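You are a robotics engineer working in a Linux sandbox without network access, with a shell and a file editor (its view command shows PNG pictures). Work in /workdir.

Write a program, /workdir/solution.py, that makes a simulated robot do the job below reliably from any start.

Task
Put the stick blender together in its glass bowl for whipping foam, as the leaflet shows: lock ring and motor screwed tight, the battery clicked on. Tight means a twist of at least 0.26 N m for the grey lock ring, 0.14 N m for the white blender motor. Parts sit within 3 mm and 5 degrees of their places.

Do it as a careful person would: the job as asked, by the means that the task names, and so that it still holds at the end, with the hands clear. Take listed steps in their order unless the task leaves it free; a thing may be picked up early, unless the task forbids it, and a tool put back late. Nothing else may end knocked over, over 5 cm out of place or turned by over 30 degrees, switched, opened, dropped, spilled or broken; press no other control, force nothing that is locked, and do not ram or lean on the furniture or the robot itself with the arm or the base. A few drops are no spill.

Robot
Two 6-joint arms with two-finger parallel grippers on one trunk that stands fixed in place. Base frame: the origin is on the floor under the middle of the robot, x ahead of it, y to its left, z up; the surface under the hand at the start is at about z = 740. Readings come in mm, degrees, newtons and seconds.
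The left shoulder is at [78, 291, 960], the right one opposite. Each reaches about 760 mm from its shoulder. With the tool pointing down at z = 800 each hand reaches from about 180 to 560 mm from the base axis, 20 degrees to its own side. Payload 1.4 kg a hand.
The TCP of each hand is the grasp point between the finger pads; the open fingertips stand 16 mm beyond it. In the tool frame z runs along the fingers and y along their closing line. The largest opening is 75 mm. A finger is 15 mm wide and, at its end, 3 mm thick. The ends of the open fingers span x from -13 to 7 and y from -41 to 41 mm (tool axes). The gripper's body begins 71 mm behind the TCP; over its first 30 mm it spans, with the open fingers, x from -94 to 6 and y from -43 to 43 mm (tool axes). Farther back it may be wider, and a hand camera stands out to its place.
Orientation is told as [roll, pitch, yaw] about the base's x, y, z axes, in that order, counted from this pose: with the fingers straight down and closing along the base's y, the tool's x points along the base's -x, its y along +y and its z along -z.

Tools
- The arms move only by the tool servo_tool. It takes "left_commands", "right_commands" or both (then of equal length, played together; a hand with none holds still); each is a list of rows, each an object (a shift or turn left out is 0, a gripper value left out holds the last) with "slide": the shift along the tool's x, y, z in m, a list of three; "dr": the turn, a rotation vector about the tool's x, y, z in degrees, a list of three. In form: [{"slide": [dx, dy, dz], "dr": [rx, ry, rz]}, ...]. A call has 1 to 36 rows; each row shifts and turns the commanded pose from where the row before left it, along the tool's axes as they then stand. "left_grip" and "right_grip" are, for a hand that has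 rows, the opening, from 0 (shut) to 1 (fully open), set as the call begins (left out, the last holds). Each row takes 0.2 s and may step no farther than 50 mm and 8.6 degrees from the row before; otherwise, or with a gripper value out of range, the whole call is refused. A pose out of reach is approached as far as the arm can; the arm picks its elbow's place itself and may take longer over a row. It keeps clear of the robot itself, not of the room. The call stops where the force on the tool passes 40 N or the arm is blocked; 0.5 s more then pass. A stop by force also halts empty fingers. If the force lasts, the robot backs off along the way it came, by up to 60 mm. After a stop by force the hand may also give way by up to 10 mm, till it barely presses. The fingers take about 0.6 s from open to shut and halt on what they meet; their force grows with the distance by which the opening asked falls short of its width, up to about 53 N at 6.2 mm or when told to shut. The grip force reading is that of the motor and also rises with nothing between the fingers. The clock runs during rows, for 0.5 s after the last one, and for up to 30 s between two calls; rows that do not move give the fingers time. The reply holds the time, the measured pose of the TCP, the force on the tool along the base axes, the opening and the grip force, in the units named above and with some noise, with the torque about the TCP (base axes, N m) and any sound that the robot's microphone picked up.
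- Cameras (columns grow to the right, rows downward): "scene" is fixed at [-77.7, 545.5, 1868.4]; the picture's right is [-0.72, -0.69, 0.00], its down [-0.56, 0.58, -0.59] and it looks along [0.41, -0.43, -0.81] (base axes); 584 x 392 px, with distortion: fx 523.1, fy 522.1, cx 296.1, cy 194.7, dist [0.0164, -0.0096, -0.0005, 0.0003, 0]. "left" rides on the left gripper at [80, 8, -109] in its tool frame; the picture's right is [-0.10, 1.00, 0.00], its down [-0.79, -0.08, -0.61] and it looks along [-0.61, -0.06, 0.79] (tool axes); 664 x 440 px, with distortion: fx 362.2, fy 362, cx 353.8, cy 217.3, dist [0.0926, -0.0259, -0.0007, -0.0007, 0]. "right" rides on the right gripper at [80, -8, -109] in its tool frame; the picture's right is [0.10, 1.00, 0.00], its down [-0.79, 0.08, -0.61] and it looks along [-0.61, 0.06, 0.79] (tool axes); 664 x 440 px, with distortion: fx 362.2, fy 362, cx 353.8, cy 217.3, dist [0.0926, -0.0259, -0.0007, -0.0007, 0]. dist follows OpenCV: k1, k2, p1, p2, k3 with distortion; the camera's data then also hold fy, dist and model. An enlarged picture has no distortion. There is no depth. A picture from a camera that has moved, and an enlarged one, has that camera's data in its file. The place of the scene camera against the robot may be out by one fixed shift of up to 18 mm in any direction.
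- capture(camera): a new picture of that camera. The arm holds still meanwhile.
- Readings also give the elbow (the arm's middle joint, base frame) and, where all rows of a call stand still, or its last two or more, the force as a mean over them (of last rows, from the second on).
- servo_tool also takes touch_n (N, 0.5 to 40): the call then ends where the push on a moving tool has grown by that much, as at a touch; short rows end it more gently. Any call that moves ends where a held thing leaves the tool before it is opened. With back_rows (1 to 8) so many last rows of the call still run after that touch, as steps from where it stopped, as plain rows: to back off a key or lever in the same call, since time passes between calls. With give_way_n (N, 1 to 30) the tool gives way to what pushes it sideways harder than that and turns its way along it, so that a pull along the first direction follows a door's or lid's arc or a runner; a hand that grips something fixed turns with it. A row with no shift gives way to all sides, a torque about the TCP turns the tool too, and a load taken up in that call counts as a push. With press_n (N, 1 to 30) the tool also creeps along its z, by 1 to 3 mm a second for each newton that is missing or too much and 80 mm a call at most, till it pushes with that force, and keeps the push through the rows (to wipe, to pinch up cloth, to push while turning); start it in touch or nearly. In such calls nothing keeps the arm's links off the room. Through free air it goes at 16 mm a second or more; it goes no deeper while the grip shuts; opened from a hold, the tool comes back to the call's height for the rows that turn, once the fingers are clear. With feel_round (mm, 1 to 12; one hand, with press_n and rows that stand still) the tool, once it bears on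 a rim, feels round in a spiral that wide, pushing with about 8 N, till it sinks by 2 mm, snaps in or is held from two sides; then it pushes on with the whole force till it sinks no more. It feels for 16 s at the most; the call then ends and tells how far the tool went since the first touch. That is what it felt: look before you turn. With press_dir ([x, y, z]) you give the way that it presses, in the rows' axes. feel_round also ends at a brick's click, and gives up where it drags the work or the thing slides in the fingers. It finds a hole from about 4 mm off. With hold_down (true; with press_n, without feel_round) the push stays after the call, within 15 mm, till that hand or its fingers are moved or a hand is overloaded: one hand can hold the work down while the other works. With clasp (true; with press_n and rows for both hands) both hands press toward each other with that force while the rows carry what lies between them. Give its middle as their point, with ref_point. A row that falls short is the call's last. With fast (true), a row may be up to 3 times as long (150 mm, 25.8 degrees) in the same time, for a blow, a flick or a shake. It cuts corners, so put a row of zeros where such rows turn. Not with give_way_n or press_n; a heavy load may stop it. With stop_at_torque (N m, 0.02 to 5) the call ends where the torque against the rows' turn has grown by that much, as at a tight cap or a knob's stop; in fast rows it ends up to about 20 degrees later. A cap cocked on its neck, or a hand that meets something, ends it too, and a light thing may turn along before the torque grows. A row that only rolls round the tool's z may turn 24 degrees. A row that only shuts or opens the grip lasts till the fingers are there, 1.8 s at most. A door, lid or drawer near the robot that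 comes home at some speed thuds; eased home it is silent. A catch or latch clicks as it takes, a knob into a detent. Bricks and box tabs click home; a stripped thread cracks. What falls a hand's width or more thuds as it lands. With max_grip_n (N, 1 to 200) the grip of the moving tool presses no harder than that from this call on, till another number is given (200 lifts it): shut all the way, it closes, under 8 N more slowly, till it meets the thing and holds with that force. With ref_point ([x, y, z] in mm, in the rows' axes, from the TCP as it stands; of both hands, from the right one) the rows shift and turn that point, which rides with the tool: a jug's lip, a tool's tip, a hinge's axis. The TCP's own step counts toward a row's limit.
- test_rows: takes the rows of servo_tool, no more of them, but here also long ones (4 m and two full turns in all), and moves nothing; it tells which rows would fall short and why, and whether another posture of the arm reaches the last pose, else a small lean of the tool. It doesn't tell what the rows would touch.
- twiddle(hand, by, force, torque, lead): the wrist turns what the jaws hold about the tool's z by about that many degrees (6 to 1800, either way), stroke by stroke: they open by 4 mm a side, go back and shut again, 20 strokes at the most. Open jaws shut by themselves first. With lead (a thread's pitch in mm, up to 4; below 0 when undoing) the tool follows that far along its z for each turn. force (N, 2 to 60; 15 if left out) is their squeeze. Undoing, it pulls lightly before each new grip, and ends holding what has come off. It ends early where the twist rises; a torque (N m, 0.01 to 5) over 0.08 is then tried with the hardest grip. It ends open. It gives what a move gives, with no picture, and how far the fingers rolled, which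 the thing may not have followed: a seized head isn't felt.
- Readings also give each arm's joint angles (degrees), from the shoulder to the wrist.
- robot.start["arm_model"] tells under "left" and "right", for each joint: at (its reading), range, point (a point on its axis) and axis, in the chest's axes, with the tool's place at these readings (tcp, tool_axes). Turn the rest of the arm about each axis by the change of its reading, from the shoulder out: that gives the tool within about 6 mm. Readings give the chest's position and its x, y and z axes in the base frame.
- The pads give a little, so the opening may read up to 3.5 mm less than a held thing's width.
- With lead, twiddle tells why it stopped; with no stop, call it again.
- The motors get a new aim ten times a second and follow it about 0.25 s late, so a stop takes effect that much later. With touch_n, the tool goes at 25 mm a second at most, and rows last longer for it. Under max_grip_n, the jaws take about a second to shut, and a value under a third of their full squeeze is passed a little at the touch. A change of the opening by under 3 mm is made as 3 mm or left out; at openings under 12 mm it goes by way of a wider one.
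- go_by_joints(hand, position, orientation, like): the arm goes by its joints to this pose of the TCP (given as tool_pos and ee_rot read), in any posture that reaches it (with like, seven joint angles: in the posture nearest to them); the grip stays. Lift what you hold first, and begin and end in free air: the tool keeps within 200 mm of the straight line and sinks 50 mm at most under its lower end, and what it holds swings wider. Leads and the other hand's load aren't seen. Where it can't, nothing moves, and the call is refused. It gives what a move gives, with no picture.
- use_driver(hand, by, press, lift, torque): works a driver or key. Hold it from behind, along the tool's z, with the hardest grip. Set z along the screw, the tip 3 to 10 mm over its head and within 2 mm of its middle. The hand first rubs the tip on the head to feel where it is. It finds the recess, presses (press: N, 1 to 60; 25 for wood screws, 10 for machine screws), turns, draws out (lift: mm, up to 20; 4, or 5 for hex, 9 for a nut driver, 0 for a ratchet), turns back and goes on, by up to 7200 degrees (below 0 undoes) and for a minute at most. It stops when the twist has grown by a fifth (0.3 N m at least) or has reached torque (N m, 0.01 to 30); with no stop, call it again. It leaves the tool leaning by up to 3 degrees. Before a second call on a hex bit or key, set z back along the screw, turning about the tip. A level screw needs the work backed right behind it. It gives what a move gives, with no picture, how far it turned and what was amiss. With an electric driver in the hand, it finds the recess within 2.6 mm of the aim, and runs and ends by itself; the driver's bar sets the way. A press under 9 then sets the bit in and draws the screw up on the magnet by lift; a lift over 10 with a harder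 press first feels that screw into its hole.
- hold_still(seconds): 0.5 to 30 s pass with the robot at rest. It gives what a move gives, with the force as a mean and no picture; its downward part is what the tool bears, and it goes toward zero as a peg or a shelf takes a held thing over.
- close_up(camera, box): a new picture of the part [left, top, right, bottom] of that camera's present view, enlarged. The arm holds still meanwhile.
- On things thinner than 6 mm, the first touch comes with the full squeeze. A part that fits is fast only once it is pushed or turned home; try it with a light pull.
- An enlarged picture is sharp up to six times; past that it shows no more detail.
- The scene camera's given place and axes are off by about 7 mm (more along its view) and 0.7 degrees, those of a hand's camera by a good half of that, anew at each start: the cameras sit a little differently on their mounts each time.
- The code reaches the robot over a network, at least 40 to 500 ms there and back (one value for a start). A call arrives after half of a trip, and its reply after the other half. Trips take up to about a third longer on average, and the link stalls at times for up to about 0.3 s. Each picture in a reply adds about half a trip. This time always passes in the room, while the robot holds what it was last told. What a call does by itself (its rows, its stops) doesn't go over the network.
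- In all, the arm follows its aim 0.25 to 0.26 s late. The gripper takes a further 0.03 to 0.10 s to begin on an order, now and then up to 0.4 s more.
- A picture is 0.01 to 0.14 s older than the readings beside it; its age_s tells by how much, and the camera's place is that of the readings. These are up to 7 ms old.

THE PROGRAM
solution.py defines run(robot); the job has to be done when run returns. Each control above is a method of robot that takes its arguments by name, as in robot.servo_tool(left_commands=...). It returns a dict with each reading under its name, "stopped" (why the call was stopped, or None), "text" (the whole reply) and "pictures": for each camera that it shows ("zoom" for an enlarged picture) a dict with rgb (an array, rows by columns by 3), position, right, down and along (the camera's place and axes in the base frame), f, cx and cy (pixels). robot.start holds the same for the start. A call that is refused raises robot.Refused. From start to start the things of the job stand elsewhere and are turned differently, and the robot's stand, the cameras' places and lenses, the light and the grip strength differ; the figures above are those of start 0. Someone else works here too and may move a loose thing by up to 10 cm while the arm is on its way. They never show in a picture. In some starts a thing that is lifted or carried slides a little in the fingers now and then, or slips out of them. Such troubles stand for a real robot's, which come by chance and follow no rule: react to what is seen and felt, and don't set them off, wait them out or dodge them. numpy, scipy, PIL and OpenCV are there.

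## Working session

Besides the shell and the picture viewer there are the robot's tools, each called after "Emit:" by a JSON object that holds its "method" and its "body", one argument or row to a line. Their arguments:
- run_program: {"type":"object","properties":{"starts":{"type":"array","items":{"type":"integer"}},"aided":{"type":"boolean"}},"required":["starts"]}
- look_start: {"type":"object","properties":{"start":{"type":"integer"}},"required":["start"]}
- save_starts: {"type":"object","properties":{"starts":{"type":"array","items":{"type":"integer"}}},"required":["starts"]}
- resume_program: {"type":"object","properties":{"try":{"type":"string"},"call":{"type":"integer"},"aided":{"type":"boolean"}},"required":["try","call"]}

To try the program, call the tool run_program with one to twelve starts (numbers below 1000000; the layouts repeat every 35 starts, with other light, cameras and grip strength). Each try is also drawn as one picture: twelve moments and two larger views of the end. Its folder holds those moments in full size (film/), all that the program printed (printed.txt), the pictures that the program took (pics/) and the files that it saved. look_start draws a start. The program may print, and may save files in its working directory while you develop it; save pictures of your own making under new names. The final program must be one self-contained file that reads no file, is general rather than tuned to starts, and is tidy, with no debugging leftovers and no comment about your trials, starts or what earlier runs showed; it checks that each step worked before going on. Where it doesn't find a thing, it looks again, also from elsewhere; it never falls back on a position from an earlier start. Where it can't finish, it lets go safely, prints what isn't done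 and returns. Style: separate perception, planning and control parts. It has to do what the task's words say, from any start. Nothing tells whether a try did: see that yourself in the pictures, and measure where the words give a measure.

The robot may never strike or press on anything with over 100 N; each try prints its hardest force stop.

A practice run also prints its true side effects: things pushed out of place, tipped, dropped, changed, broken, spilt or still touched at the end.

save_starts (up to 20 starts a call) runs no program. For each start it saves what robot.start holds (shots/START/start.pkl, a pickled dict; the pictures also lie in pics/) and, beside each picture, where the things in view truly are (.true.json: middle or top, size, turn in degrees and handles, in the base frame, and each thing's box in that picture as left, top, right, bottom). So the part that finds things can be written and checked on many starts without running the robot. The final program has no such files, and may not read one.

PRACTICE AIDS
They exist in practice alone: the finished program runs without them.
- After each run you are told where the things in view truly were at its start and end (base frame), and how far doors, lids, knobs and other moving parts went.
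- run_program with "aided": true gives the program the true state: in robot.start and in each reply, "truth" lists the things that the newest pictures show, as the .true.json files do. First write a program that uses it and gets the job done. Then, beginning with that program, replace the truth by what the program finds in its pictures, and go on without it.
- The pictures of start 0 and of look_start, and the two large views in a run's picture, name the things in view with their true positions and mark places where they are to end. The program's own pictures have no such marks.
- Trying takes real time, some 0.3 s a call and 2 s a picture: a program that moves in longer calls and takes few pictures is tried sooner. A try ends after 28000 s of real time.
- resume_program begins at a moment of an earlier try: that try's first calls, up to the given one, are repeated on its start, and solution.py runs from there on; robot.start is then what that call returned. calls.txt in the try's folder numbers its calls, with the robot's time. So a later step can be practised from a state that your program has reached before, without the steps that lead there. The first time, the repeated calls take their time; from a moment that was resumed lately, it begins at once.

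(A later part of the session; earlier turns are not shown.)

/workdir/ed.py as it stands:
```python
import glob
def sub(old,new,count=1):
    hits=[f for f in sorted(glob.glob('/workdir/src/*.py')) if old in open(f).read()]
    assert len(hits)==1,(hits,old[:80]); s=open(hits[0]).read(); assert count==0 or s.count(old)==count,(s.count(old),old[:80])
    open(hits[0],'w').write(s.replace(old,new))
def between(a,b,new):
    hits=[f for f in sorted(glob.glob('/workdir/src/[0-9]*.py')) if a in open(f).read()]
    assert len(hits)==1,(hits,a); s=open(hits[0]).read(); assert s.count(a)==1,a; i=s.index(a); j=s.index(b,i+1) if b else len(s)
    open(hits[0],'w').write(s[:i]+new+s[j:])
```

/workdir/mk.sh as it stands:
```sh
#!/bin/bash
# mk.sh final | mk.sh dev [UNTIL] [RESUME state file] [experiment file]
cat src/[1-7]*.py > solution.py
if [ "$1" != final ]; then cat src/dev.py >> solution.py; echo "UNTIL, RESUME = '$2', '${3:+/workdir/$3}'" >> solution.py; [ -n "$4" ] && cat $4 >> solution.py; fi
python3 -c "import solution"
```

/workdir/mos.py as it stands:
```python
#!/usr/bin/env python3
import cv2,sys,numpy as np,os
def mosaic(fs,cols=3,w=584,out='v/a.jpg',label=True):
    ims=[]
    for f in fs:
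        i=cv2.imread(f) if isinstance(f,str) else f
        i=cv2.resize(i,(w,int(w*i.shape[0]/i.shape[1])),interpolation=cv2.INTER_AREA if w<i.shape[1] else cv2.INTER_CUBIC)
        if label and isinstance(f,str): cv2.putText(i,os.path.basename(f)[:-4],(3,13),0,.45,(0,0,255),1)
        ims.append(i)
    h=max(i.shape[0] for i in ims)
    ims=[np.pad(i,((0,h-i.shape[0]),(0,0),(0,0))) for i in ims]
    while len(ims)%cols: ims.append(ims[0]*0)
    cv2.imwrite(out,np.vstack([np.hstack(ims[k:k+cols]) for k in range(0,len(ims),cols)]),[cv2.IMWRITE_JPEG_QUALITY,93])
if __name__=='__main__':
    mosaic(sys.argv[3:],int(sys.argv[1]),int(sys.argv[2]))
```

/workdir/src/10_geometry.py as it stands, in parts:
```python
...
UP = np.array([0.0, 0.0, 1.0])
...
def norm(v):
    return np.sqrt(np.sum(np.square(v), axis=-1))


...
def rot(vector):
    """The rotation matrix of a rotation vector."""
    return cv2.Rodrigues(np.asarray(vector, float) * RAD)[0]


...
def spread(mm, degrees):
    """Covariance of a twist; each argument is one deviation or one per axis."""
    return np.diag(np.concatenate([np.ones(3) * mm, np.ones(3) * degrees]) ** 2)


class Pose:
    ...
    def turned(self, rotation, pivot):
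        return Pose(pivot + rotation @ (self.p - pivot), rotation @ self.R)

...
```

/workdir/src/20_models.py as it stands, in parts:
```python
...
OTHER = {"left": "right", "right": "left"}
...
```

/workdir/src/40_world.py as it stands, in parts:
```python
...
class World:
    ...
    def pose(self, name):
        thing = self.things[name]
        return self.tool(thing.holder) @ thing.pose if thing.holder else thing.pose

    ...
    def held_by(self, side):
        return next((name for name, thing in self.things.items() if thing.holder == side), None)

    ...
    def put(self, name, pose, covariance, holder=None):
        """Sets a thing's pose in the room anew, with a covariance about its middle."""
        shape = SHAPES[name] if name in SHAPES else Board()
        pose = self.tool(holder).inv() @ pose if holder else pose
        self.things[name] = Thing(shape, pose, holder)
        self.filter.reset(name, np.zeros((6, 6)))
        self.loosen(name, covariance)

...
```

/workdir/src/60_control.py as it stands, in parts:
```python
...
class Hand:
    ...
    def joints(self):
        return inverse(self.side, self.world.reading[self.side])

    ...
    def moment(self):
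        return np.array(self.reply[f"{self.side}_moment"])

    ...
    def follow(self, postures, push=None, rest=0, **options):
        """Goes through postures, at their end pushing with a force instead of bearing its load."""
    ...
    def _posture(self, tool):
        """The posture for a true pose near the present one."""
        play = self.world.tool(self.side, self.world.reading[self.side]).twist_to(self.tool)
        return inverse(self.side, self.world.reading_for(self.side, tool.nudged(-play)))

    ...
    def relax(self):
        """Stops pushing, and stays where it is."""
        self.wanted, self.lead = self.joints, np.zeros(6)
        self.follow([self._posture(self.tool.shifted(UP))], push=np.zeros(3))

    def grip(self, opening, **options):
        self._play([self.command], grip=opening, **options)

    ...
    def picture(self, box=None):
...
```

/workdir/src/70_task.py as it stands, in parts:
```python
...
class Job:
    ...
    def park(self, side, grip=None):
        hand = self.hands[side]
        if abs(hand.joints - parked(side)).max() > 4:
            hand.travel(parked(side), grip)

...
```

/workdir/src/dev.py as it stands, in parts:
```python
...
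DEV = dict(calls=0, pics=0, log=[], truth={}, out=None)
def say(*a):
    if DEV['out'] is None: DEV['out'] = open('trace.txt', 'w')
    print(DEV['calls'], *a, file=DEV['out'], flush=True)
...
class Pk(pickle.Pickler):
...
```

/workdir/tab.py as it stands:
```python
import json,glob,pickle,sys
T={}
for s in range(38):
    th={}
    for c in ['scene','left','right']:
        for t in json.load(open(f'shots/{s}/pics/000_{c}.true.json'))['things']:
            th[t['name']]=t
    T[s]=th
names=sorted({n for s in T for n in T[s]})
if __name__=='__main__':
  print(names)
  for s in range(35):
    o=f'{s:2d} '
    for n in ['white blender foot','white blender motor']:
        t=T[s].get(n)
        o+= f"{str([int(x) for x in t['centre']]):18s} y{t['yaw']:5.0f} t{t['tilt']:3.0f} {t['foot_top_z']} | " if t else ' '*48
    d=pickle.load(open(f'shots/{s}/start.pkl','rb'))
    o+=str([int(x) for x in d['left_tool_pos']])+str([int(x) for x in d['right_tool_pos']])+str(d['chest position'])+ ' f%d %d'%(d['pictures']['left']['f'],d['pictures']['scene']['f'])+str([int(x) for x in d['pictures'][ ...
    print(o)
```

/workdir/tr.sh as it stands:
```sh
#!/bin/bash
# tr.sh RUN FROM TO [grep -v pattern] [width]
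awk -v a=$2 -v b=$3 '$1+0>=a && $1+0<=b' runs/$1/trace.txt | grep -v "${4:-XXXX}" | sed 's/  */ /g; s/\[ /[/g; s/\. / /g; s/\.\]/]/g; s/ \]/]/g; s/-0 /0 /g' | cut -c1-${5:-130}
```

```bash
cd /workdir && cat src/70* src/dev.py t_plan.py t_surv.py
```

```text
# ======================================================================================
# Control: the job
# ======================================================================================

class Job:
    """Takes the leaflet's steps in turn, checking each one."""

    TABLE_AREA = ((200, -550), (800, 550))
    # x, y (to the hand's own side), tilt and roll of the poses from which the table is surveyed
    OVERVIEWS = ((330, 290, 8, 15), (400, 120, 12, -80), (240, 110, 3, -45), (290, 230, 3, 80))

    def __init__(self, robot):
        self.world = World(robot.start)
        self.hands = {side: Hand(robot, self.world, side) for side in SIDES}
        self.site = None
        self.world.put("board", Pose([560, -30, TABLE_TOP + BOARD_THICKNESS]),
                       spread([45, 70, 1.5], [0.02, 0.02, 3]))

    # ---- looking

    def park(self, side, grip=None):
        hand = self.hands[side]
        if abs(hand.joints - parked(side)).max() > 4:
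            hand.travel(parked(side), grip)

    def calibrate(self):
        for side in SIDES:
            self.park(side)
        for side, hand in self.hands.items():
            for opening in (FULL_OPENING, 15):
                hand.grip(opening)
                self.world.see_fingers(side, hand.picture([160, 110, 550, 370]))

    def survey(self):
        world, shots = self.world, []
        for side, hand in self.hands.items():
            for x, y, tilt, roll in self.OVERVIEWS:
                pose = facing_out(side, np.array([x, y * SIDES[side], 1010]), tilt, roll * SIDES[side])
                hand.travel(inverse(side, pose), grip=0)
                picture = hand.picture()
                world.see(side, picture, "board", spread(1, 0.2), Picture.green_ends)
                shots.append((side, picture, world.reading[side]))
            self.park(side)
        for side, picture, reading in shots:
            tool = world.tool(side, reading)
            picture.pose, picture.hands = world.camera(side, tool), [(tool, 0.0)]
        search = TableSearch([picture for _, picture, _ in shots], world.support)
        for name in ("stand", "lid", "bowl", "bush", "battery", "ring", "motor", "foot", "coupling"):
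            if name not in world.things:
                find_on_table(world, search, name, self.TABLE_AREA)

    def look(self, side, names, slack, points=None):
        """Measures things in one picture; tells whether all were found."""
        world = self.world
        if points is None:
            points = np.vstack([world.pose(name) @ SHAPES[name].skin for name in names])
        picture = self.hands[side].picture_of(points, 8 + 2 * np.sqrt(slack[0, 0]))
        return all([world.see(side, picture, name, slack) for name in names])

    def note_if_flat(self, name):
        pose, shape = self.world.pose(name), SHAPES[name]
        edge = self.world.board_distance(pose.p)
        if angle_between(pose.axis, UP) < 6 and not -8 < edge < shape.radius + 6:
            self.world.note_level(name, -BOARD_THICKNESS * (edge > 0))

    # ---- picking up

    def pick(self, name, suits, sides=SIDES):
        world = self.world
        grasp = plan_grasp(world, name, suits, sides)
        if grasp is None:
            raise Setback(f"no grasp of the {name} is clear")
        side, hand = grasp.side, self.hands[grasp.side]
        self.park(OTHER[side])
        hand.travel(grasp.backed_off(50), grip=FULL_OPENING)
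        for distance, slack in ((50, spread(4, 5)), (22, spread(1.5, 2))):
            if not self.look(side, [name], slack):
                world.forget(name)
                raise Setback(f"the {name} is not where it was")
            if distance == 50:
                self.note_if_flat(name)
            grasp = plan_grasp(world, name, lambda *_: 0.0, [side], near=grasp)
            if grasp is None:
                raise Setback(f"the grasp of the {name} is not clear after all")
            if distance == 50:
                hand.move(grasp.backed_off(22), rest=1, grip=grasp.hold.opening)
        hand.reach(grasp.backed_off(16), 1.5)
        hand.reach(grasp.tool, 1.5, 6.0)
        before = hand.tool.inv() @ world.pose(name)
        hand.grip(0)
        if abs(hand.opening + 1 - grasp.hold.width) > 4:
            hand.grip(grasp.hold.opening)
            hand.move(grasp.backed_off(45))
            raise Setback(f"the fingers missed the {name}")
        centring = (grasp.hold.tool().inv().p - before.p) * [0, 1, 0]
        world.put(name, hand.tool @ before.shifted(centring), spread(2, 4), holder=side)
        hand.move(hand.aim.shifted(UP * 12), 6.0)
        hand.move(grasp.backed_off(45), rest=1)
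        if not self.look(side, [name], spread(3, 6)):
            print("held thing not seen")
        return hand, grasp.hold

    # ---- setting down

    def seat(self, name):
        joint = JOINTS[name]
        return self.world.pose(joint.base) @ Pose(UP * joint.height)

    def tool_for(self, hand, seat, height):
        """The tool pose nearest to the present one that holds its load that high over a seat."""
        pose = self.world.pose(self.world.held_by(hand.side))
        return hand.tool.turned(swing(pose.axis, seat.axis), pose.p).shifted(seat.along(height) - pose.p)

    def carry_over(self, hand, hold, seat, rise, roll=0.0):
        name = self.world.held_by(hand.side)
        room = Surroundings(self.world, hand.side)
        plan = room.placement(self.world.things[name].pose, seat, rise, hold.width + 8, roll)
        if plan is None:
            raise Setback(f"the {name} can't be set down as it is held")
        hand.travel(plan[1].shifted(seat.axis * rise))

    def release(self, hand, hold, rise):
        name = self.world.held_by(hand.side)
        hand.relax()
        self.world.put(name, self.world.pose(name), spread(1.5, 2))
        hand.grip(min(hold.width + 12, FULL_OPENING))
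        hand.move(hand.tool.shifted(UP * rise))

    def set_down(self, hand, hold, seat):
        self.carry_over(hand, hold, seat, 35)
        hand.reach(self.tool_for(hand, seat, 8), within=2)
        hand.move(self.tool_for(hand, seat, 0), 3.0)
        hand.follow([hand.wanted] * 3, push=-2 * UP, rest=2)
        self.release(hand, hold, 45)

    def suits(self, seats, rise):
        def merit(room, hold):
            for seat in seats:
                plan = room.placement(hold.tool().inv(), seat, rise, hold.width + 8)
                if plan:
                    return plan[0]
            return None
        return merit

    def stand_aside(self, name):
        places = {side: parking_places(self.world, side, name, self.site) for side in SIDES}
        for sides in (["right"], ["left"]) if name == "motor" else (SIDES,):
            def suits(room, hold):
                return self.suits(places[room.side], 35)(room, hold)
            if plan_grasp(self.world, name, suits, sides):
                break
        hand, hold = self.pick(name, suits, sides)
        room = Surroundings(self.world, hand.side)
        held = self.world.things[name].pose
        place = next(p for p in places[hand.side] if room.placement(held, p, 35, hold.width + 8))
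        self.set_down(hand, hold, place)
        self.look(hand.side, [name], spread(3, 4))

    def clear_site(self):
        self.site = choose_site(self.world)
        for name in list(SHAPES)[1:]:
            blocks = free_room(self.world, self.site[None], SHAPES.keys() - {name})[0] < SITE_ROOM
            if blocks or name == "motor" and not is_upright(self.world.pose(name)):
                self.stand_aside(name)

    def place_stand(self):
        hand, hold = self.pick("stand", self.suits([Pose(self.site)], 35))
        self.set_down(hand, hold, Pose(self.site))
        self.look(hand.side, ["stand"], spread(3, 4))
        self.note_if_flat("stand")

    def watch(self, side, point, size):
        pose = plan_viewpoint(self.world, side, point, size)
        if pose is None:
            print("no viewpoint")
            return False
        self.hands[side].travel(pose, grip=FULL_OPENING)
        return True

    def gate_axis(self, name, gate):
        """The seat, moved sideways to where the gate's guide stands at the gate's height."""
        seat, guide = self.seat(name), self.world.pose(gate.guide)
        level = seat.p[2] + gate.height
        return Pose(guide.along(level - guide.p[2]) - UP * gate.height)

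    def look_at_gate(self, hand, name, gate, sides):
        size = max(SHAPES[name].radius, 84 if gate.guide == "bowl" else 25)
        level = self.world.pose(name).p[2]
        zone = self.seat(name).p * LEVEL + UP * level + box_corners((-size, size), (-size, size), (-30, 30)) * 0.75
        names = [name] if name == "lid" and gate.guide == "bowl" else [name, gate.guide]
        if name == "foot":
            zone = None
        for side in sides:
            self.look(side, names, spread(1.5, 2), zone)

    def height_over_seat(self, name):
        return self.world.pose(name).p[2] - self.seat(name).p[2]

    def pass_gate(self, hand, name, gate):
        depth = min(4.0, gate.height - JOINTS[name].stop)
        for _ in range(6):
            hand.move(self.tool_for(hand, self.gate_axis(name, gate), gate.height + 4), 4.0)
            if gate.play > 5:
                return
            self.look_at_gate(hand, name, gate, SIDES)
            above = self.tool_for(hand, self.gate_axis(name, gate), gate.height + 3)
            hand.settle(above, gate.play, 6)
            hand.peck(above, 3 + depth, rest=2)
            self.look_at_gate(hand, name, gate, [OTHER[hand.side]])
            self.report(hand, name)
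            if depth < 3 or self.height_over_seat(name) < gate.height - 1.5:
                return
        raise Setback(f"the {name} does not go in")

    def mount(self, name, sides=SIDES, roll=0.0):
        joint = JOINTS[name]
        goal = self.seat(name).shifted(UP * joint.stop)
        hand, hold = self.pick(name, self.suits([goal], joint.rise - joint.stop), sides)
        self.carry_over(hand, hold, goal, joint.rise - joint.stop, roll)
        size = 95 if "bowl" in (name, joint.base) else 65
        self.watch(OTHER[hand.side], self.seat(name).along(np.mean([g.height for g in joint.gates])), size)
        self.look_at_gate(hand, name, joint.gates[0], SIDES)
        for gate in joint.gates:
            self.pass_gate(hand, name, gate)
        hand.move(self.tool_for(hand, self.gate_axis(name, gate), joint.stop), 2.0, push=-2 * UP, rest=2)
        self.look_at_gate(hand, name, gate, [OTHER[hand.side]])
        self.report(hand, name)
        self.hand, self.hold = hand, hold

    def let_go(self, name):
        hand = self.hand
        self.release(hand, self.hold, 30 if name in ("foot", "bowl") else JOINTS[name].rise)
        self.world.put(name, self.seat(name), spread(1.5, 1.5))
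        self.look_at_gate(hand, name, JOINTS[name].gates[-1], SIDES)
        self.report(hand, name)

    def report(self, hand, name):
        pass

    def steps(self):
        steps = [("calibrate", self.calibrate), ("survey", self.survey), ("clear", self.clear_site),
                 ("stand", self.place_stand)]
        for name in JOINTS:
            steps += [(name, lambda n=name: self.mount(n, roll=-80 * (n in ("ring", "motor")))),
                      (name + "2", lambda n=name: self.let_go(n))]
        return steps


def run(robot):
    job = Job(robot)
    for _, step in job.steps():
        step()


# ---- development hooks (not part of the final program)
import pickle, os, sys, traceback, time, io
np.set_printoptions(precision=1, suppress=True, linewidth=200)
DEV = dict(calls=0, pics=0, log=[], truth={}, out=None)
def say(*a):
    if DEV['out'] is None: DEV['out'] = open('trace.txt', 'w')
    print(DEV['calls'], *a, file=DEV['out'], flush=True)
class Proxy:
    def __init__(s, robot): s.r = robot; s.start = robot.start; s.Refused = robot.Refused
    def __getattr__(s, n):
        def f(**k):
            DEV['calls'] += 1
            r = getattr(s.r, n)(**k)
            if r.get('pictures'):
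                DEV['pics'] += 1; DEV['raw'] = list(r['pictures'].values())[0]
                DEV['truth'] = {x: t for t in r.get('truth') or [] for x in SHAPES if t['name'].replace(' pack', '').endswith(x)}
            else:
                extra = [l for l in r['text'].split('\n') if l.strip() and not l.startswith(('left_', 'right_', 'chest', 'time', 'left joints', 'right joints'))]
                if extra: say('   >>', n, r['stopped'], '|', ' '.join(extra)[:420])
            return r
        return f
class Pk(pickle.Pickler):
    def persistent_id(s, o):
        if isinstance(o, Proxy): return 'robot'
        if isinstance(o, Lathe): return 'shape:' + [k for k, v in SHAPES.items() if v is o][0]
        if isinstance(o, type) and globals().get(o.__name__) is o and o.__module__ == Pose.__module__: return 'class:' + o.__name__
def unpickle(path, robot=None):
    u = pickle.Unpickler(open(path, 'rb'))
    u.persistent_load = lambda i: robot if i == 'robot' else SHAPES[i[6:]] if i.startswith('shape') else globals()[i[6:]]
    return u.load()
def lean(p): return rotvec(swing(UP, p.axis))[:2]
def drawn(p, items):
    im = (np.exp(p.tone) - 30).clip(0, 255).astype(np.uint8)[..., ::-1].copy()
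    for sh, po, c in items:
        X = po @ sh.outline(po.inv() @ p.pose.p, 5 * p.mm_per_pixel(po.p))[0]
        for u in p.project(X[p.shows(X)]): cv2.circle(im, (int(u[0] * 16), int(u[1] * 16)), 10, c, -1, cv2.LINE_AA, 4)
    return im
def hook(cls, name):
    def deco(f):
        old = getattr(cls, name); setattr(cls, name, lambda s, *a, **k: f(old, s, *a, **k))
    return deco
@hook(World, 'see')
def _(old, w, side, p, name, *a, **k):
    w.place_camera(side, p); before = w.pose(name); cam = p.pose
    rec = dict(side=side, name=name, guess=before, cam=cam, hands=p.hands, others=w.solids([name]), pic=DEV['calls'], holder=w.things[name].holder, truth=DEV['truth'].get(name))
    f = old(w, side, p, name, *a, **k)
    rec['fit'] = f; rec['cov'] = DEV.get('cov'); raw = DEV.get('rawfit'); DEV['log'].append(rec)
    t = DEV['truth'].get(name); sh = w.things[name].shape
    say('see', side[0], name, 'ok' if f else 'FAIL', '%.2f/%.2f' % (raw.score, raw.seen) if raw else '', 'moved', w.middle(name) - before @ sh.middle, '%.1f' % angle_between(before.axis, w.pose(name).axis),
        *(['err', w.middle(name) - t['centre'], 'tilt %.1f/%d' % (angle_between(w.pose(name).axis, UP), t['tilt'])] if t else []))
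    p.marks = getattr(p, 'marks', []) + [(sh, raw.pose if raw else before, (0, 200, 0) if f else (0, 0, 255))]
    os.makedirs('o', exist_ok=True); cv2.imwrite('o/%03d.jpg' % DEV['calls'], drawn(p, p.marks))
    d = dict(DEV['raw']); d['rgb'] = cv2.imencode('.png', np.asarray(d['rgb'], np.uint8))[1]; pickle.dump(d, open('o/%03d.pkl' % DEV['calls'], 'wb'))
    return f
@hook(EdgeFitter, 'fit')
def _(old, s, guess, cov, *a, **k):
    DEV['cov'] = cov; DEV['rawfit'] = old(s, guess, cov, *a, **k); return DEV['rawfit']
@hook(Hand, '_play')
def _(old, h, commands, *a, **k):
    r = old(h, commands, *a, **k)
    DEV['log'].append(dict(side=h.side, call=DEV['calls'], cmd=inverse(h.side, h.command), q=h.joints, wanted=h.wanted.copy(), lead=h.lead.copy(), trim=h.trim.copy(), wrench=h.wrench.copy(), F=h.force, M=h.moment, held=h.world.held_by(h.side), w=h.opening))
    names = [f.name for f in traceback.extract_stack() if f.name not in ('<lambda>', '_', 'follow')]
    say(' ', h.side[0], '.'.join(names[-2:]), len(commands), h.tool.p.round(0), 'miss', forward(h.side, h.wanted)[0].twist_to(h.world.reading[h.side]), 'F', h.force.round(0), 'Mz %.2f' % h.moment[2], 'w', h.opening)
    return r
_plan_grasp = plan_grasp
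def plan_grasp(world, name, *a, **k):
    t0 = time.process_time(); g = _plan_grasp(world, name, *a, **k)
    say('plan', name, *([g.side, tuple(vars(g.hold).values()), 'merit %.1f' % g.merit, inverse(g.side, g.tool).round(0)] if g else [None]), '%.1fs' % (time.process_time() - t0))
    return g
def report(job, hand, name):
    w = job.world; d = job.seat(name).inv() @ w.pose(name); T = DEV['truth']; b = JOINTS[name].base
    say('REPORT', name, 'off seat', d.p, lean(d), *(['true', np.array(T[name]['centre']) - T[b]['centre'], T[name]['foot_top_z'], T[b]['foot_top_z'], T[name]['tilt']] if name in T and b in T else []))
Job.report = report
_run = run
def run(robot):
    robot = Proxy(robot); first = None; job = None
    try:
        if RESUME:
            DEV['calls'], first, job = unpickle(RESUME, robot)
            for h in job.hands.values(): h.reply = robot.start
        else:
            job = Job(robot)
        names = [n for n, _ in job.steps()]
        for n, step in job.steps()[names.index(first) if first in names else 0 if first is None else 99:] + [('end', None)]:
            for h in job.hands.values(): h.reply = {k: v for k, v in h.reply.items() if k != 'pictures'}
            for l in job.world.lens.values(): l.tone = l.slopes = None
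            Pk(open(f'state_{n}.pkl', 'wb')).dump((DEV['calls'], n, job)); say('STEP', n); print(n, DEV['calls'], end='; ')
            if n == UNTIL or n == 'end': break
            step()
        if 'experiment' in globals(): experiment(job)
    except Exception as e:
        say(traceback.format_exc()); print('EXC', repr(e))
    finally:
        Pk(open('log.pkl', 'wb')).dump(DEV['log'])
# offline planner test on true layouts
import sys,pickle,time
from solution import *
import solution
from tab import T
from vis0 import short
solution.say=lambda *a: print('  ',*a)
def world_of(s):
    start=pickle.load(open(f'shots/{s}/start.pkl','rb'))
    class R: pass
    R.start=start; j=Job(R); w=j.world; tr={short(k):t for k,t in T[s].items()}
    if 'board' not in tr or any(n not in tr for n in SHAPES): return None
    w.put('board',Pose(np.array(tr['board']['centre'])+[0,0,4],rot(UP*((tr['board']['yaw']+180)%180-90))),spread(1,1))
    for n,sh in SHAPES.items():
        t=tr[n]; Rm=rot(UP*(t['yaw'] if t['tilt']>45 else 180))@rot([0,t['tilt'],0]); w.put(n,Pose(np.array(t['centre'])-Rm@sh.middle,Rm),spread(1,1))
    for h in SIDES: w.reading[h]=forward(h,parked(h))[0]
    return j
if __name__=='__main__':
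  for s in map(int,sys.argv[1:]):
    j=world_of(s)
    if not j: continue
    solution.say=lambda *a: None
    w=j.world; j.site=choose_site(w); print(s,j.site[:2],[n for n in SHAPES if free_room(w,j.site[None],SHAPES.keys()-{n})[0]<SITE_ROOM],end=' ')
    def sh(n,g): print('|',n[:2],'NONE' if g is None else '%s%d %d %.0f'%(g.side[0],g.hold.lean,g.hold.tip,g.merit),end=' ')
    for n in('motor','foot'):
        P={h:parking_places(w,h,n,j.site) for h in SIDES}
        sh(n,solution.plan_grasp(w,n,lambda r,h:j.suits(P[r.side],35)(r,h)))
    sh('stand',solution.plan_grasp(w,'stand',j.suits([Pose(j.site)],35))); w.put('stand',Pose(j.site),spread(1,1)); w.put('motor',Pose([300,-420,740]),spread(1,1))
    for n,first,stop in(('bowl',8,0),('foot',60,0),('lid',68,0),('bush',61,8),('ring',59,8),('coupling',14,4),('motor',25,0),('battery',8,0)):
        if n=='bowl': f=w.things.pop('foot')
        sh(n,solution.plan_grasp(w,n,j.suits([j.seat(n).shifted(UP*stop)],first+22-stop))); w.put(n,j.seat(n),spread(1,1))
        if n=='bowl': w.things['foot']=f
    print()
# offline test of calibration + search on logged survey pictures
import pickle,sys,time,glob
for f in sorted(glob.glob('src/[1-4]*.py')): exec(open(f).read())
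from tab import T
from vis0 import short
from mos import mosaic
np.set_printoptions(precision=1,suppress=True,linewidth=200,sign=' ')
def draw(p,items,rgb=None):
    im=(np.exp(p.tone)-30).clip(0,255).astype(np.uint8)[...,::-1].copy()
    for sh,po in items:
        X=po@sh.outline(po.inv()@p.pose.p,3*p.mm_per_pixel(po.p))[0]
        for u in p.project(X[p.shows(X)]): im[int(round(u[1])),int(round(u[0]))]=(0,0,255)
    return im
for run in sys.argv[1:]:
    s=int(run.split('start')[1]); start,log=pickle.load(open(run+'/log.pkl','rb')); w=World(start); pics=[]; o=''
    tr={short(t['name']):t for e in log for t in e['truth']}
    w.put('board',Pose([560,-30,748]),spread([45,70,1.5],[.02,.02,3]))
    t0=time.time()
    for e in log:
        h=e['hand']; p=Picture(e['pic'])
        for k in SIDES: w.note_reading(k,read_pose(e['r'],k)); w.opening[k]=e['r'][k+'_gripper_width']
        if e['tag']=='f': f=w.see_fingers(h,p); o+=' f%.2f'%(f.score if f else 0); continue
        f=w.see(h,p,'board',spread(1,.2),Picture.green_ends); o+=' %.2f'%(f.score if f else 0)
        pics.append((h,p,dict(w.reading),dict(w.opening)))
    for h,p,r,op in pics: p.pose=w.camera(h,w.tool(h,r[h])); p.hands=[(w.tool(k,r[k]),op[k]) for k in SIDES]
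    b=w.pose('board'); print(s,o,b.p-tr['board']['centre']-[0,0,4] if 'board' in tr else b.p)
    se=TableSearch([p for _,p,_,_ in pics],w.support); o='  '
    for n in ['stand','lid','bowl','bush','battery','ring','motor','foot','coupling']:
        f=find_on_table(w,se,n,[(200,-500),(800 if SHAPES[n].radius>50 else 600,500)])
        if f is None: o+=f' {n} MISSING'; continue
        d=w.middle(n)-tr[n]['centre']; dt=angle_between(f.pose.axis,UP)-tr[n]['tilt']
        o+=f" {n[:4]} {f.score:.2f} {norm(d):.0f}/{dt:.0f}"+('!!!' if norm(d)>7 or abs(dt)>10 else '')
    print(o,'%.0fs'%(time.time()-t0),flush=True)
    mosaic([draw(p,[(t.shape,t.pose) for t in w.things.values()]) for _,p,_,_ in pics],4,480,f'v/s{s}.jpg')
```

```bash
cd /workdir && ls runs runs/017_start19 runs/017_start19/pics | head -80; ls v | head -50; cat shots/19/pics/000_scene.true.json | head -c 3500
```

```text
runs:
003_start7
004_start21
004_start3
005_start0
006_start18
006_start21
006_start4
007_start3
007_start4
008_start14
008_start2
008_start21
008_start24
008_start28
008_start3
008_start32
009_start3
010_start0
010_start1
010_start12
010_start17
010_start2
010_start20
010_start22
010_start29
010_start5
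010_start9
011_start2
011_start9
012_start2
012_start9
013_start19
013_start32
013_start7
014_start14
014_start2
015_start19
015_start7
015_start8
016_start19
017_start19

runs/017_start19:
calls.txt
film
film.png
log.pkl
pics
printed.txt
solution.py
state_ring2.pkl
trace.txt

runs/017_start19/pics:
292_zoom.json
292_zoom.png
296_scene.json
296_scene.png
297_left.json
297_left.png
299_scene.json
299_scene.png
300_left.json
300_left.png
302_scene.json
302_scene.png
303_left.json
303_left.png
305_scene.json
305_scene.png
306_left.json
306_left.png
313_scene.json
313_scene.png
314_left.json
314_left.png
316_scene.json
316_scene.png
317_left.json
a.jpg
a.png
battery.jpg
bowl.jpg
bush.jpg
coupling.jpg
err.pkl
foot.jpg
lid.jpg
motor.jpg
o1.txt
o2.txt
ring.jpg
s0.jpg
s1.jpg
s12.jpg
s17.jpg
s2.jpg
s20.jpg
s22.jpg
s29.jpg
s5.jpg
s9.jpg
shape.pkl
stand.jpg
{"time_s": 0.0, "things": [{"name": "bowl stand", "centre": [600.0, -46.0, 756.0], "size": [126.0, 126.0, 16.0], "yaw": 160.0, "tilt": 0, "foot_top_z": [748.0, 764.0], "box": [332, 137, 392, 190]}, {"name": "small glass bowl", "centre": [587.0, 134.0, 784.0], "size": [168.0, 165.0, 73.0], "yaw": -91.0, "tilt": 0, "foot_top_z": [748.0, 821.0], "box": [242, 86, 324, 162]}, {"name": "white blender foot", "centre": [450.0, 21.0, 814.0], "size": [58.0, 58.0, 132.0], "yaw": -74.0, "tilt": 0, "foot_top_z": [748.0, 880.0], "box": [288, 185, 316, 226]}, {"name": "clear splash lid", "centre": [569.0, -251.0, 762.0], "size": [174.0, 174.0, 28.0], "yaw": -90.0, "tilt": 0, "foot_top_z": [748.0, 776.0], "box": [406, 180, 490, 262]}, {"name": "teal shaft bush", "centre": [439.0, 123.0, 757.0], "size": [49.0, 49.0, 18.0], "yaw": -161.0, "tilt": 0, "foot_top_z": [748.0, 766.0], "box": [243, 183, 268, 206]}, {"name": "black drive coupling", "centre":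 [461.0, -47.0, 760.0], "size": [16.0, 16.0, 24.0], "yaw": -162.0, "tilt": 0, "foot_top_z": [748.0, 772.0], "box": [329, 216, 338, 226]}, {"name": "grey lock ring", "centre": [389.0, 226.0, 757.0], "size": [59.0, 59.0, 20.0], "yaw": 135.0, "tilt": 14, "foot_top_z": [739.0, 774.0], "box": [186, 178, 217, 208]}, {"name": "white blender motor", "centre": [263.0, -124.0, 764.0], "size": [49.0, 49.0, 108.0], "yaw": -19.0, "tilt": 91, "foot_top_z": [729.0, 800.0], "box": [298, 298, 351, 354]}, {"name": "teal battery pack", "centre": [369.0, -291.0, 767.0], "size": [47.0, 47.0, 42.0], "yaw": 76.0, "tilt": 17, "foot_top_z": [739.0, 795.0], "box": [427, 304, 443, 333]}, {"name": "green parts board", "centre": [523.0, -56.0, 744.0], "size": [600.0, 290.0, 8.0], "yaw": -90.0, "tilt": 0, "foot_top_z": [740.0, 748.0], "box": [193, 89, 510, 330]}, {"name": "teal t-shirt", "centre": [511.0, 493.0, 772.0], "corners": [[411.0, 423.0, 744.0], [460.0, 392.0, 744.0], [628.0, 541.0, 748.0], [545.0, 593.0, 742.0]], "top_z": 851.0, "own_corners": [[515.0, 414.0, 741.0], [507.0, 486.0, 741.0], [609.0, 543.0, 741.0], [434.0, 438.0, 741.0]], "lies_open": 0.2, "neck": [533.0, 577.0, 745.0], "box": [83, 48, 154, 148]}]}
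```

View /workdir/start0/pics/000_scene.png

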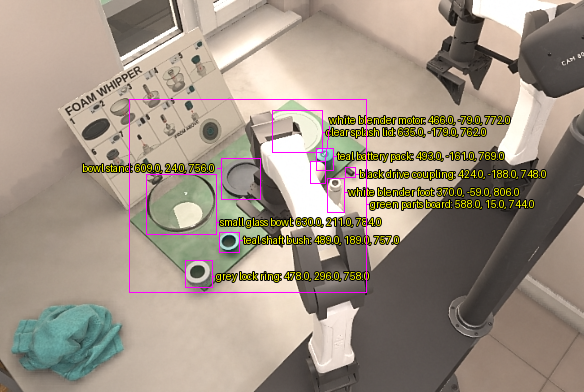

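```bash
cd /workdir && tail -5 runs/017_start19/calls.txt | cut -c1-200; ./tr.sh 017_start19 320 400 XXX 200 | tail -30; ls pics | head; ls runs/003_start7/pics runs/004_start3/pics runs/005_start0/pics | head -60
```

```text
322 524.0 s servo_tool
323 524.9 s servo_tool
324 530.1 s servo_tool
325 531.5 s servo_tool
326 532.9 s servo_tool
321 TRUE 68 bow [1 -1 785] y-140 t0; foo [1 -1 819] y-125 t0; lid [1 0 828] y-160 t0; bus [1 0 837] y99 t0; rin [1 0 841] y-81 t0;
322 l experiment.relax 1 [293 -42 852] miss [-0.8 -0.9 0.4 0.1 -0.2 -0.3] F [0 1 -0] Mz 0.02 w 57.9
323 l experiment.grip 1 [293 -42 853] miss [0 -0.7 1.1 0 -0.3 -0.1] F [-1 2 -1] Mz -0.03 w 75.0
324 l experiment.stroke 23 [296 -41 852] miss [0.9 -1.5 0.1 0 -0.2 0] F [2 -3 -1] Mz -0.02 w 75.0
325 l experiment.grip 1 [296 -41 852] miss [1.1 -1.3 0.1 0 -0.2 0.1] F [1 -1 0] Mz -0.07 w 57.8
326 l run.experiment 4 [296 -40 850] miss [0.5 0.2 -1.6 0.3 -0.2 0.2] F [1 -2 11] Mz -0.09 w 57.8
runs/003_start7/pics:
000_left.json
000_left.png
000_right.json
000_right.png
000_scene.json
000_scene.png
001_zoom.json
001_zoom.png
002_zoom.json
002_zoom.png
003_zoom.json
003_zoom.png
004_zoom.json
004_zoom.png

runs/004_start3/pics:
000_left.json
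000_left.png
000_right.json
000_right.png
000_scene.json
000_scene.png
001_zoom.json
001_zoom.png
002_zoom.json
002_zoom.png
003_zoom.json
003_zoom.png
004_zoom.json
004_zoom.png
005_zoom.json
005_zoom.png
006_zoom.json
006_zoom.png
007_zoom.json
007_zoom.png
008_zoom.json
008_zoom.png
009_zoom.json
009_zoom.png

runs/005_start0/pics:
000_left.json
000_left.png
000_right.json
000_right.png
000_scene.json
000_scene.png
036_left.json
036_left.png
```

```bash
cd /workdir && python3 - <<'E'
from ed import *
sub("""        if 'experiment' in globals(): experiment(job)
""","""        if 'experiment' in globals(): experiment(job); dump(job, 'after', globals().get('NEXT', n))
""")
sub("""            for h in job.hands.values(): h.reply = {k: v for k, v in h.reply.items() if k != 'pictures'}
            for l in job.world.lens.values(): l.tone = l.slopes = None
            Pk(open(f'state_{n}.pkl', 'wb')).dump((DEV['calls'], n, job)); say('STEP', n); print(n, DEV['calls'], end='; ')
""","""            dump(job, n, n)
""")
sub("""_run = run
""","""def dump(job, n, nxt):
    for h in job.hands.values(): h.reply = {k: v for k, v in h.reply.items() if k != 'pictures'}
    for l in job.world.lens.values(): l.tone = l.slopes = None
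    Pk(open(f'state_{n}.pkl', 'wb')).dump((DEV['calls'], nxt, job)); say('STEP', n); print(n, DEV['calls'], end='; ')
_run = run
""")
E
cat > x1.py <<'E'
def tell(job,side,m=''):
    job.hands[side].robot.capture(camera='scene'); T=DEV['truth']; job.hand.picture(); DEV['truth']={**T,**DEV['truth']}; say('TRUE',m,' '.join('%s %s y%d t%d;'%(n[:3],np.array(t['centre']).astype(int)-[290,-40,0],t['yaw'],t['tilt']) for n,t in DEV['truth'].items() if norm(np.array(t['centre'][:2])-job.site[:2])<60))
def stroke(job,hand,axis,by,push,step=6,**k):
    t=hand.aim; n=int(abs(by)/step)+1
    return hand.follow([hand._posture(t.turned(rot(-UP*by*(i+1)/n),axis)) for i in range(n)],push=-push*UP,rest=2,**k)
def experiment(job):
    hand=job.hand; o=OTHER[hand.side]; w=job.world; ax=w.pose('ring').p
    job.park(o)
    hand.follow([hand.wanted]*2,push=-10*UP,rest=2)
    for k in range(9):
        for i in range(1 if k<4 else 4):
            ok=stroke(job,hand,ax,160 if k<4 else 40,10,8 if k<4 else 3,stop_at_torque=.3); tell(job,o,round(hand.joints[5]))
            if not ok: break
        if not ok: break
        hand.relax()
        if w.held_by(hand.side): w.put('ring',w.pose('ring'),spread(1,1))
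        hand.grip(75); stroke(job,hand,ax,-160,0,8); hand.grip(0); hand.follow([hand.wanted]*2,push=-10*UP,rest=2)
    dump(job,'snug','ring2')
    hand.follow([hand.wanted]*2,push=-10*UP,rest=2)
    for i in range(14):
        if hand.joints[5]>110 or abs(hand.moment[2])>1.2: break
        stroke(job,hand,ax,3,10,1.6); tell(job,o,round(hand.joints[5],1))
E
./mk.sh dev ring2 runs/015_start19/state_ring2.pkl x1.py
```

```text
(no output)
```

Emit:
{"method": "resume_program", "body": {
  "try": "015_start19",
  "call": 256,
  "aided": true
}}

```text
start 19: the program ran to its end; ended at 551 s after 86 calls; force stops 0; side effects: whip ring is still touched; picture: runs/018_start19/film.png
truly, at the start (base frame, mm): bowl stand middle [600.0, -46.0, 756.0], turned 160.0 degrees; small glass bowl middle [587.0, 134.0, 784.0], turned -91.0 degrees; white blender foot middle [450.0, 21.0, 814.0], turned -74.0 degrees; clear splash lid middle [569.0, -251.0, 762.0], turned -90.0 degrees; teal shaft bush middle [439.0, 123.0, 757.0], turned -161.0 degrees; black drive coupling middle [461.0, -47.0, 760.0], turned -162.0 degrees; grey lock ring middle [389.0, 226.0, 757.0], turned 135.0 degrees; white blender motor middle [263.0, -124.0, 764.0], turned -19.0 degrees; teal battery pack middle [369.0, -291.0, 767.0], turned 76.0 degrees; green parts board middle [523.0, -56.0, 744.0], turned -90.0 degrees; teal t-shirt middle [511.0, 493.0, 772.0], its own corners (two of the hem, then the upper outer ends) [[515.0, 414.0, 741.0], [507.0, 486.0, 741.0], [609.0, 543.0, 741.0], [434.0, 438.0, 741.0]], the middle of its top edge [533.0, 577.0, 745.0], 20% lying open
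truly, at the end (base frame, mm): small glass bowl middle [290.0, -42.0, 785.0], turned -144.0 degrees; white blender foot middle [290.0, -41.0, 819.0], turned -129.0 degrees; clear splash lid middle [290.0, -41.0, 828.0], turned 166.0 degrees; teal shaft bush middle [290.0, -41.0, 837.0], turned 63.0 degrees; black drive coupling middle [461.0, -47.0, 760.0], turned -162.0 degrees; grey lock ring middle [290.0, -41.0, 840.0], turned 155.0 degrees; white blender motor middle [317.0, -436.0, 794.0], turned 123.0 degrees; teal battery pack middle [369.0, -291.0, 767.0], turned 76.0 degrees; green parts board middle [523.0, -56.0, 744.0], turned -90.0 degrees
ring2 256; snug 299; after 342;
```

```bash
cd /workdir && ./tr.sh 018_start19 256 400 'grip\|relax' 200 | sed 's/experiment\.//; s/miss \[[^]]*\]//' | tail -56
```

```text
257 r park.travel 25 [241 -423 1011]  F [-1 1 -1] Mz 0.02 w 75.0
258 l run.experiment 4 [295 -39 855]  F [0 0 17] Mz -0.04 w 57.9
259 l stroke 24 [294 -42 855]  F [0 -1 10] Mz 0.09 w 57.9
261 TRUE 70 bow [1 -1 785] y-138 t0; foo [2 -1 819] y-123 t0; lid [2 -1 828] y-159 t0; bus [3 -1 837] y100 t0; rin [2 -1 845] y38 t0;
264 l stroke 23 [296 -40 856]  F [2 -2 -0] Mz 0.00 w 75.0
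266 l run.experiment 4 [297 -38 854]  F [1 -3 14] Mz -0.07 w 57.8
267 l stroke 24 [293 -42 852]  F [1 -2 14] Mz 0.10 w 57.8
269 TRUE 69 bow [1 -1 785] y-138 t0; foo [2 0 819] y-123 t0; lid [2 0 828] y-159 t0; bus [2 0 837] y100 t0; rin [2 0 843] y-122 t0;
272 l stroke 23 [296 -41 854]  F [0 -2 -1] Mz 0.01 w 74.7
274 l run.experiment 4 [297 -38 851]  F [1 -3 16] Mz -0.11 w 57.8
275 l stroke 24 [294 -41 850]  F [-1 0 13] Mz 0.11 w 57.8
277 TRUE 68 bow [1 -1 785] y-138 t0; foo [2 0 819] y-124 t0; lid [2 -1 828] y-159 t0; bus [2 0 837] y100 t0; rin [2 -1 842] y79 t0;
280 l stroke 23 [296 -40 852]  F [2 -2 -1] Mz 0.01 w 74.7
282 l run.experiment 4 [295 -40 849]  F [2 -2 16] Mz -0.01 w 57.9
283 l stroke 24 [293 -41 847]  F [0 -2 15] Mz 0.09 w 57.9
285 TRUE 68 bow [1 -1 785] y-139 t0; foo [2 0 819] y-124 t0; lid [1 -1 828] y-159 t0; bus [2 -1 837] y100 t0; rin [1 -1 841] y-81 t0;
288 l stroke 23 [297 -41 850]  F [1 -2 -1] Mz 0.01 w 74.9
290 l run.experiment 4 [297 -39 848]  F [1 -3 18] Mz -0.07 w 57.8
291 l stroke 16 [295 -41 847]  F [0 -1 20] Mz 0.06 w 57.8
293 TRUE -43 bow [1 -1 785] y-139 t0; foo [2 -1 819] y-124 t0; lid [2 -1 828] y-159 t0; bus [2 -1 837] y100 t0; rin [2 -1 840] y-120 t0;
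294 l stroke 16 [294 -42 847]  F [-2 0 19] Mz 0.09 w 57.8
296 TRUE -6 bow [1 -1 785] y-139 t0; foo [1 -1 819] y-125 t0; lid [1 -1 828] y-159 t0; bus [2 -1 837] y99 t0; rin [1 -1 840] y-160 t0;
297 >> servo_tool stopped in row 5 (left hand): the torque grew by the amount asked; the commanded pose is now the measured one | stopped in row 5 (left hand): the torque grew by the amount asked; the
297 l stroke 16 [294 -42 848]  F [0 0 6] Mz -0.22 w 57.8
299 TRUE 2 bow [1 -1 785] y-139 t0; foo [1 -1 819] y-125 t0; lid [1 -1 828] y-160 t0; bus [1 -1 837] y98 t0; rin [1 -1 840] y-169 t0;
299 STEP snug
300 l run.experiment 4 [295 -41 846]  F [-1 2 18] Mz -0.10 w 57.8
301 l stroke 4 [293 -42 846]  F [2 -3 21] Mz 0.23 w 57.8
303 TRUE 2.0 bow [1 -1 785] y-139 t0; foo [1 -1 819] y-125 t0; lid [1 -1 828] y-160 t0; bus [1 -1 837] y98 t0; rin [1 -1 840] y-169 t0;
304 l stroke 4 [293 -42 846]  F [0 1 20] Mz 0.61 w 57.8
306 TRUE 2.6 bow [1 -1 785] y-139 t0; foo [1 -1 819] y-125 t0; lid [1 -1 828] y-161 t0; bus [1 -1 837] y98 t0; rin [1 -1 840] y-169 t0;
307 l stroke 4 [291 -42 846]  F [3 -3 22] Mz 0.54 w 57.8
309 TRUE 5.4 bow [0 -1 785] y-140 t0; foo [0 0 819] y-126 t0; lid [0 0 828] y-164 t0; bus [0 0 837] y95 t0; rin [0 0 840] y-173 t0;
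310 l stroke 4 [290 -42 847]  F [3 -3 22] Mz 0.66 w 57.8
312 TRUE 7.9 bow [0 -2 785] y-141 t0; foo [0 -1 819] y-127 t0; lid [-1 -1 828] y-166 t0; bus [-1 -1 837] y92 t0; rin [-1 -1 840] y-175 t0;
313 l stroke 4 [291 -42 847]  F [0 -1 18] Mz 0.57 w 57.8
315 TRUE 10.5 bow [0 -2 785] y-141 t0; foo [0 -1 819] y-127 t0; lid [-1 -1 828] y-169 t0; bus [-1 -1 837] y89 t0; rin [-1 -1 840] y-178 t0;
316 l stroke 4 [291 -43 846]  F [1 -2 21] Mz 0.69 w 57.8
318 TRUE 12.8 bow [0 -2 785] y-141 t0; foo [0 -1 819] y-127 t0; lid [-1 -1 828] y-171 t0; bus [-1 -1 837] y87 t0; rin [-1 -1 840] y179 t0;
319 l stroke 4 [292 -43 847]  F [-1 2 17] Mz 0.56 w 57.8
321 TRUE 16.5 bow [0 -2 785] y-142 t0; foo [0 -1 819] y-127 t0; lid [0 -1 828] y-175 t0; bus [0 -1 837] y83 t0; rin [0 -1 840] y175 t0;
322 l stroke 4 [292 -42 847]  F [-1 -1 18] Mz 0.55 w 57.8
324 TRUE 19.1 bow [0 -2 785] y-142 t0; foo [0 -1 819] y-127 t0; lid [0 -1 828] y-178 t0; bus [0 -1 837] y80 t0; rin [0 -1 840] y172 t0;
325 l stroke 4 [291 -42 847]  F [1 -4 20] Mz 0.67 w 57.8
327 TRUE 21.2 bow [0 -1 785] y-142 t0; foo [0 -1 819] y-128 t0; lid [-1 -1 828] y-180 t0; bus [0 -1 837] y78 t0; rin [-1 -1 840] y170 t0;
328 l stroke 4 [292 -42 847]  F [0 -1 18] Mz 0.63 w 57.8
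330 TRUE 24.5 bow [0 -1 785] y-142 t0; foo [0 -1 819] y-128 t0; lid [0 -1 828] y177 t0; bus [0 -1 837] y74 t0; rin [0 -1 840] y167 t0;
331 l stroke 4 [291 -42 847]  F [0 -3 19] Mz 0.67 w 57.8
333 TRUE 26.7 bow [0 -1 785] y-142 t0; foo [0 -1 819] y-128 t0; lid [-1 -1 828] y175 t0; bus [0 -1 837] y72 t0; rin [-1 -1 840] y164 t0;
334 l stroke 4 [292 -42 846]  F [0 -2 19] Mz 0.45 w 57.8
336 TRUE 30.4 bow [0 -1 785] y-143 t0; foo [0 -1 819] y-129 t0; lid [0 0 828] y171 t0; bus [0 0 837] y68 t0; rin [0 0 840] y160 t0;
337 l stroke 4 [291 -43 846]  F [1 -2 19] Mz 0.54 w 57.8
339 TRUE 32.9 bow [0 -2 785] y-143 t0; foo [0 -1 819] y-129 t0; lid [-1 -1 828] y168 t0; bus [0 -1 837] y65 t0; rin [-1 -1 840] y157 t0;
340 l stroke 4 [291 -42 846]  F [0 -4 19] Mz 0.66 w 57.8
342 TRUE 34.9 bow [0 -2 785] y-144 t0; foo [0 -1 819] y-129 t0; lid [0 -1 828] y166 t0; bus [0 -1 837] y63 t0; rin [0 -1 840] y155 t0;
342 STEP after
```

```bash
cd /workdir
python3 mos.py 2 800 v/coupling.jpg v/foot.jpg v/motor.jpg v/battery.jpg; ./mk.sh dev coupling2 runs/018_start19/state_after.pkl
```

```text
(no output)
```

View /workdir/v/a.jpg

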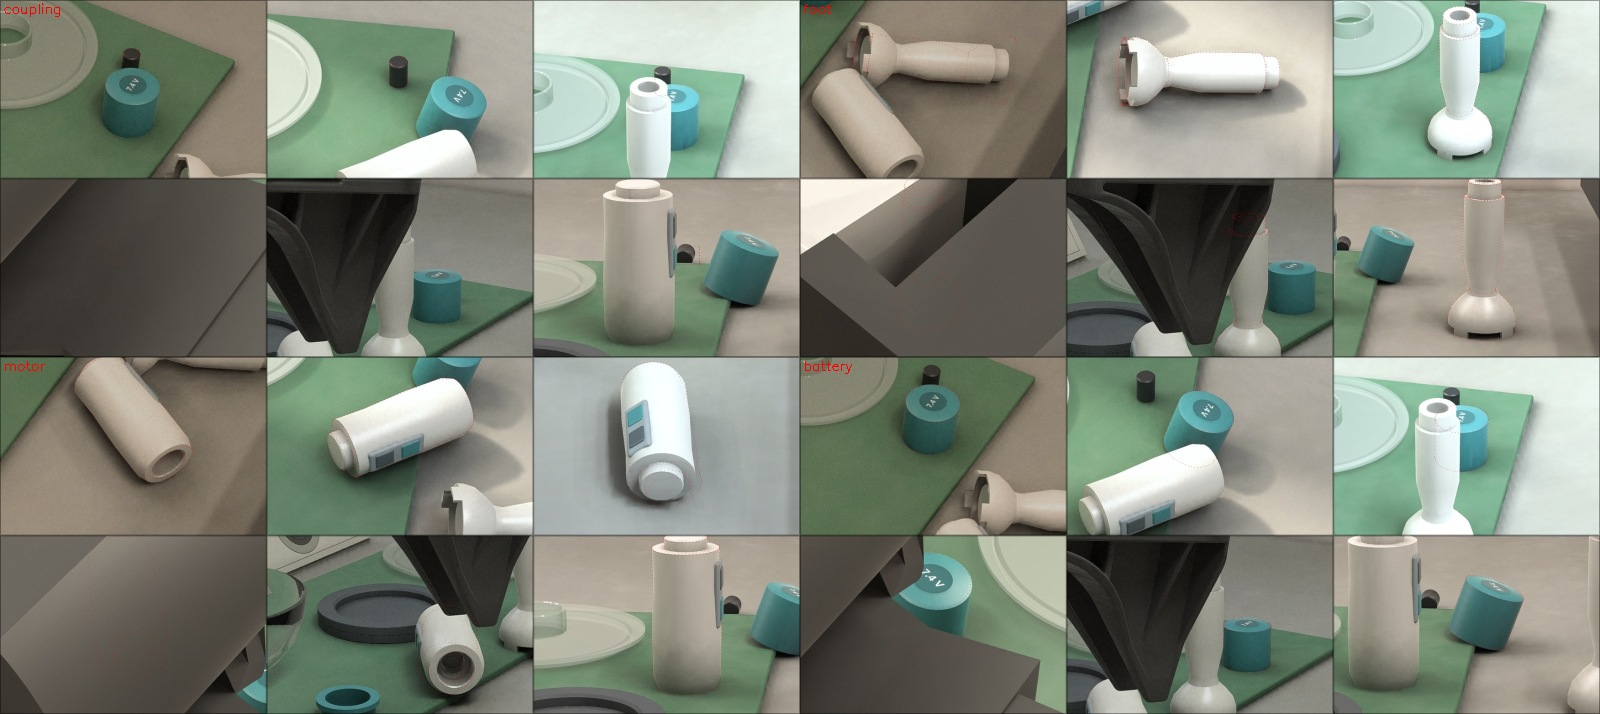

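Emit:
{"method": "resume_program", "body": {
  "try": "018_start19",
  "call": 342,
  "aided": true
}}

```text
start 19: the program ran to its end; ended at 552 s after 1 calls; force stops 0; side effects: whip ring is still touched; picture: runs/019_start19/film.png
truly, at the start (base frame, mm): bowl stand middle [600.0, -46.0, 756.0], turned 160.0 degrees; small glass bowl middle [587.0, 134.0, 784.0], turned -91.0 degrees; white blender foot middle [450.0, 21.0, 814.0], turned -74.0 degrees; clear splash lid middle [569.0, -251.0, 762.0], turned -90.0 degrees; teal shaft bush middle [439.0, 123.0, 757.0], turned -161.0 degrees; black drive coupling middle [461.0, -47.0, 760.0], turned -162.0 degrees; grey lock ring middle [389.0, 226.0, 757.0], turned 135.0 degrees; white blender motor middle [263.0, -124.0, 764.0], turned -19.0 degrees; teal battery pack middle [369.0, -291.0, 767.0], turned 76.0 degrees; green parts board middle [523.0, -56.0, 744.0], turned -90.0 degrees; teal t-shirt middle [511.0, 493.0, 772.0], its own corners (two of the hem, then the upper outer ends) [[515.0, 414.0, 741.0], [507.0, 486.0, 741.0], [609.0, 543.0, 741.0], [434.0, 438.0, 741.0]], the middle of its top edge [533.0, 577.0, 745.0], 20% lying open
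truly, at the end (base frame, mm): small glass bowl middle [290.0, -42.0, 785.0], turned -144.0 degrees; white blender foot middle [290.0, -41.0, 819.0], turned -129.0 degrees; clear splash lid middle [290.0, -41.0, 828.0], turned 166.0 degrees; teal shaft bush middle [290.0, -41.0, 837.0], turned 63.0 degrees; black drive coupling middle [461.0, -47.0, 760.0], turned -162.0 degrees; grey lock ring middle [290.0, -41.0, 840.0], turned 155.0 degrees; white blender motor middle [317.0, -436.0, 794.0], turned 123.0 degrees; teal battery pack middle [369.0, -291.0, 767.0], turned 76.0 degrees; green parts board middle [523.0, -56.0, 744.0], turned -90.0 degrees
ring2 342; EXC KeyError(None)
```

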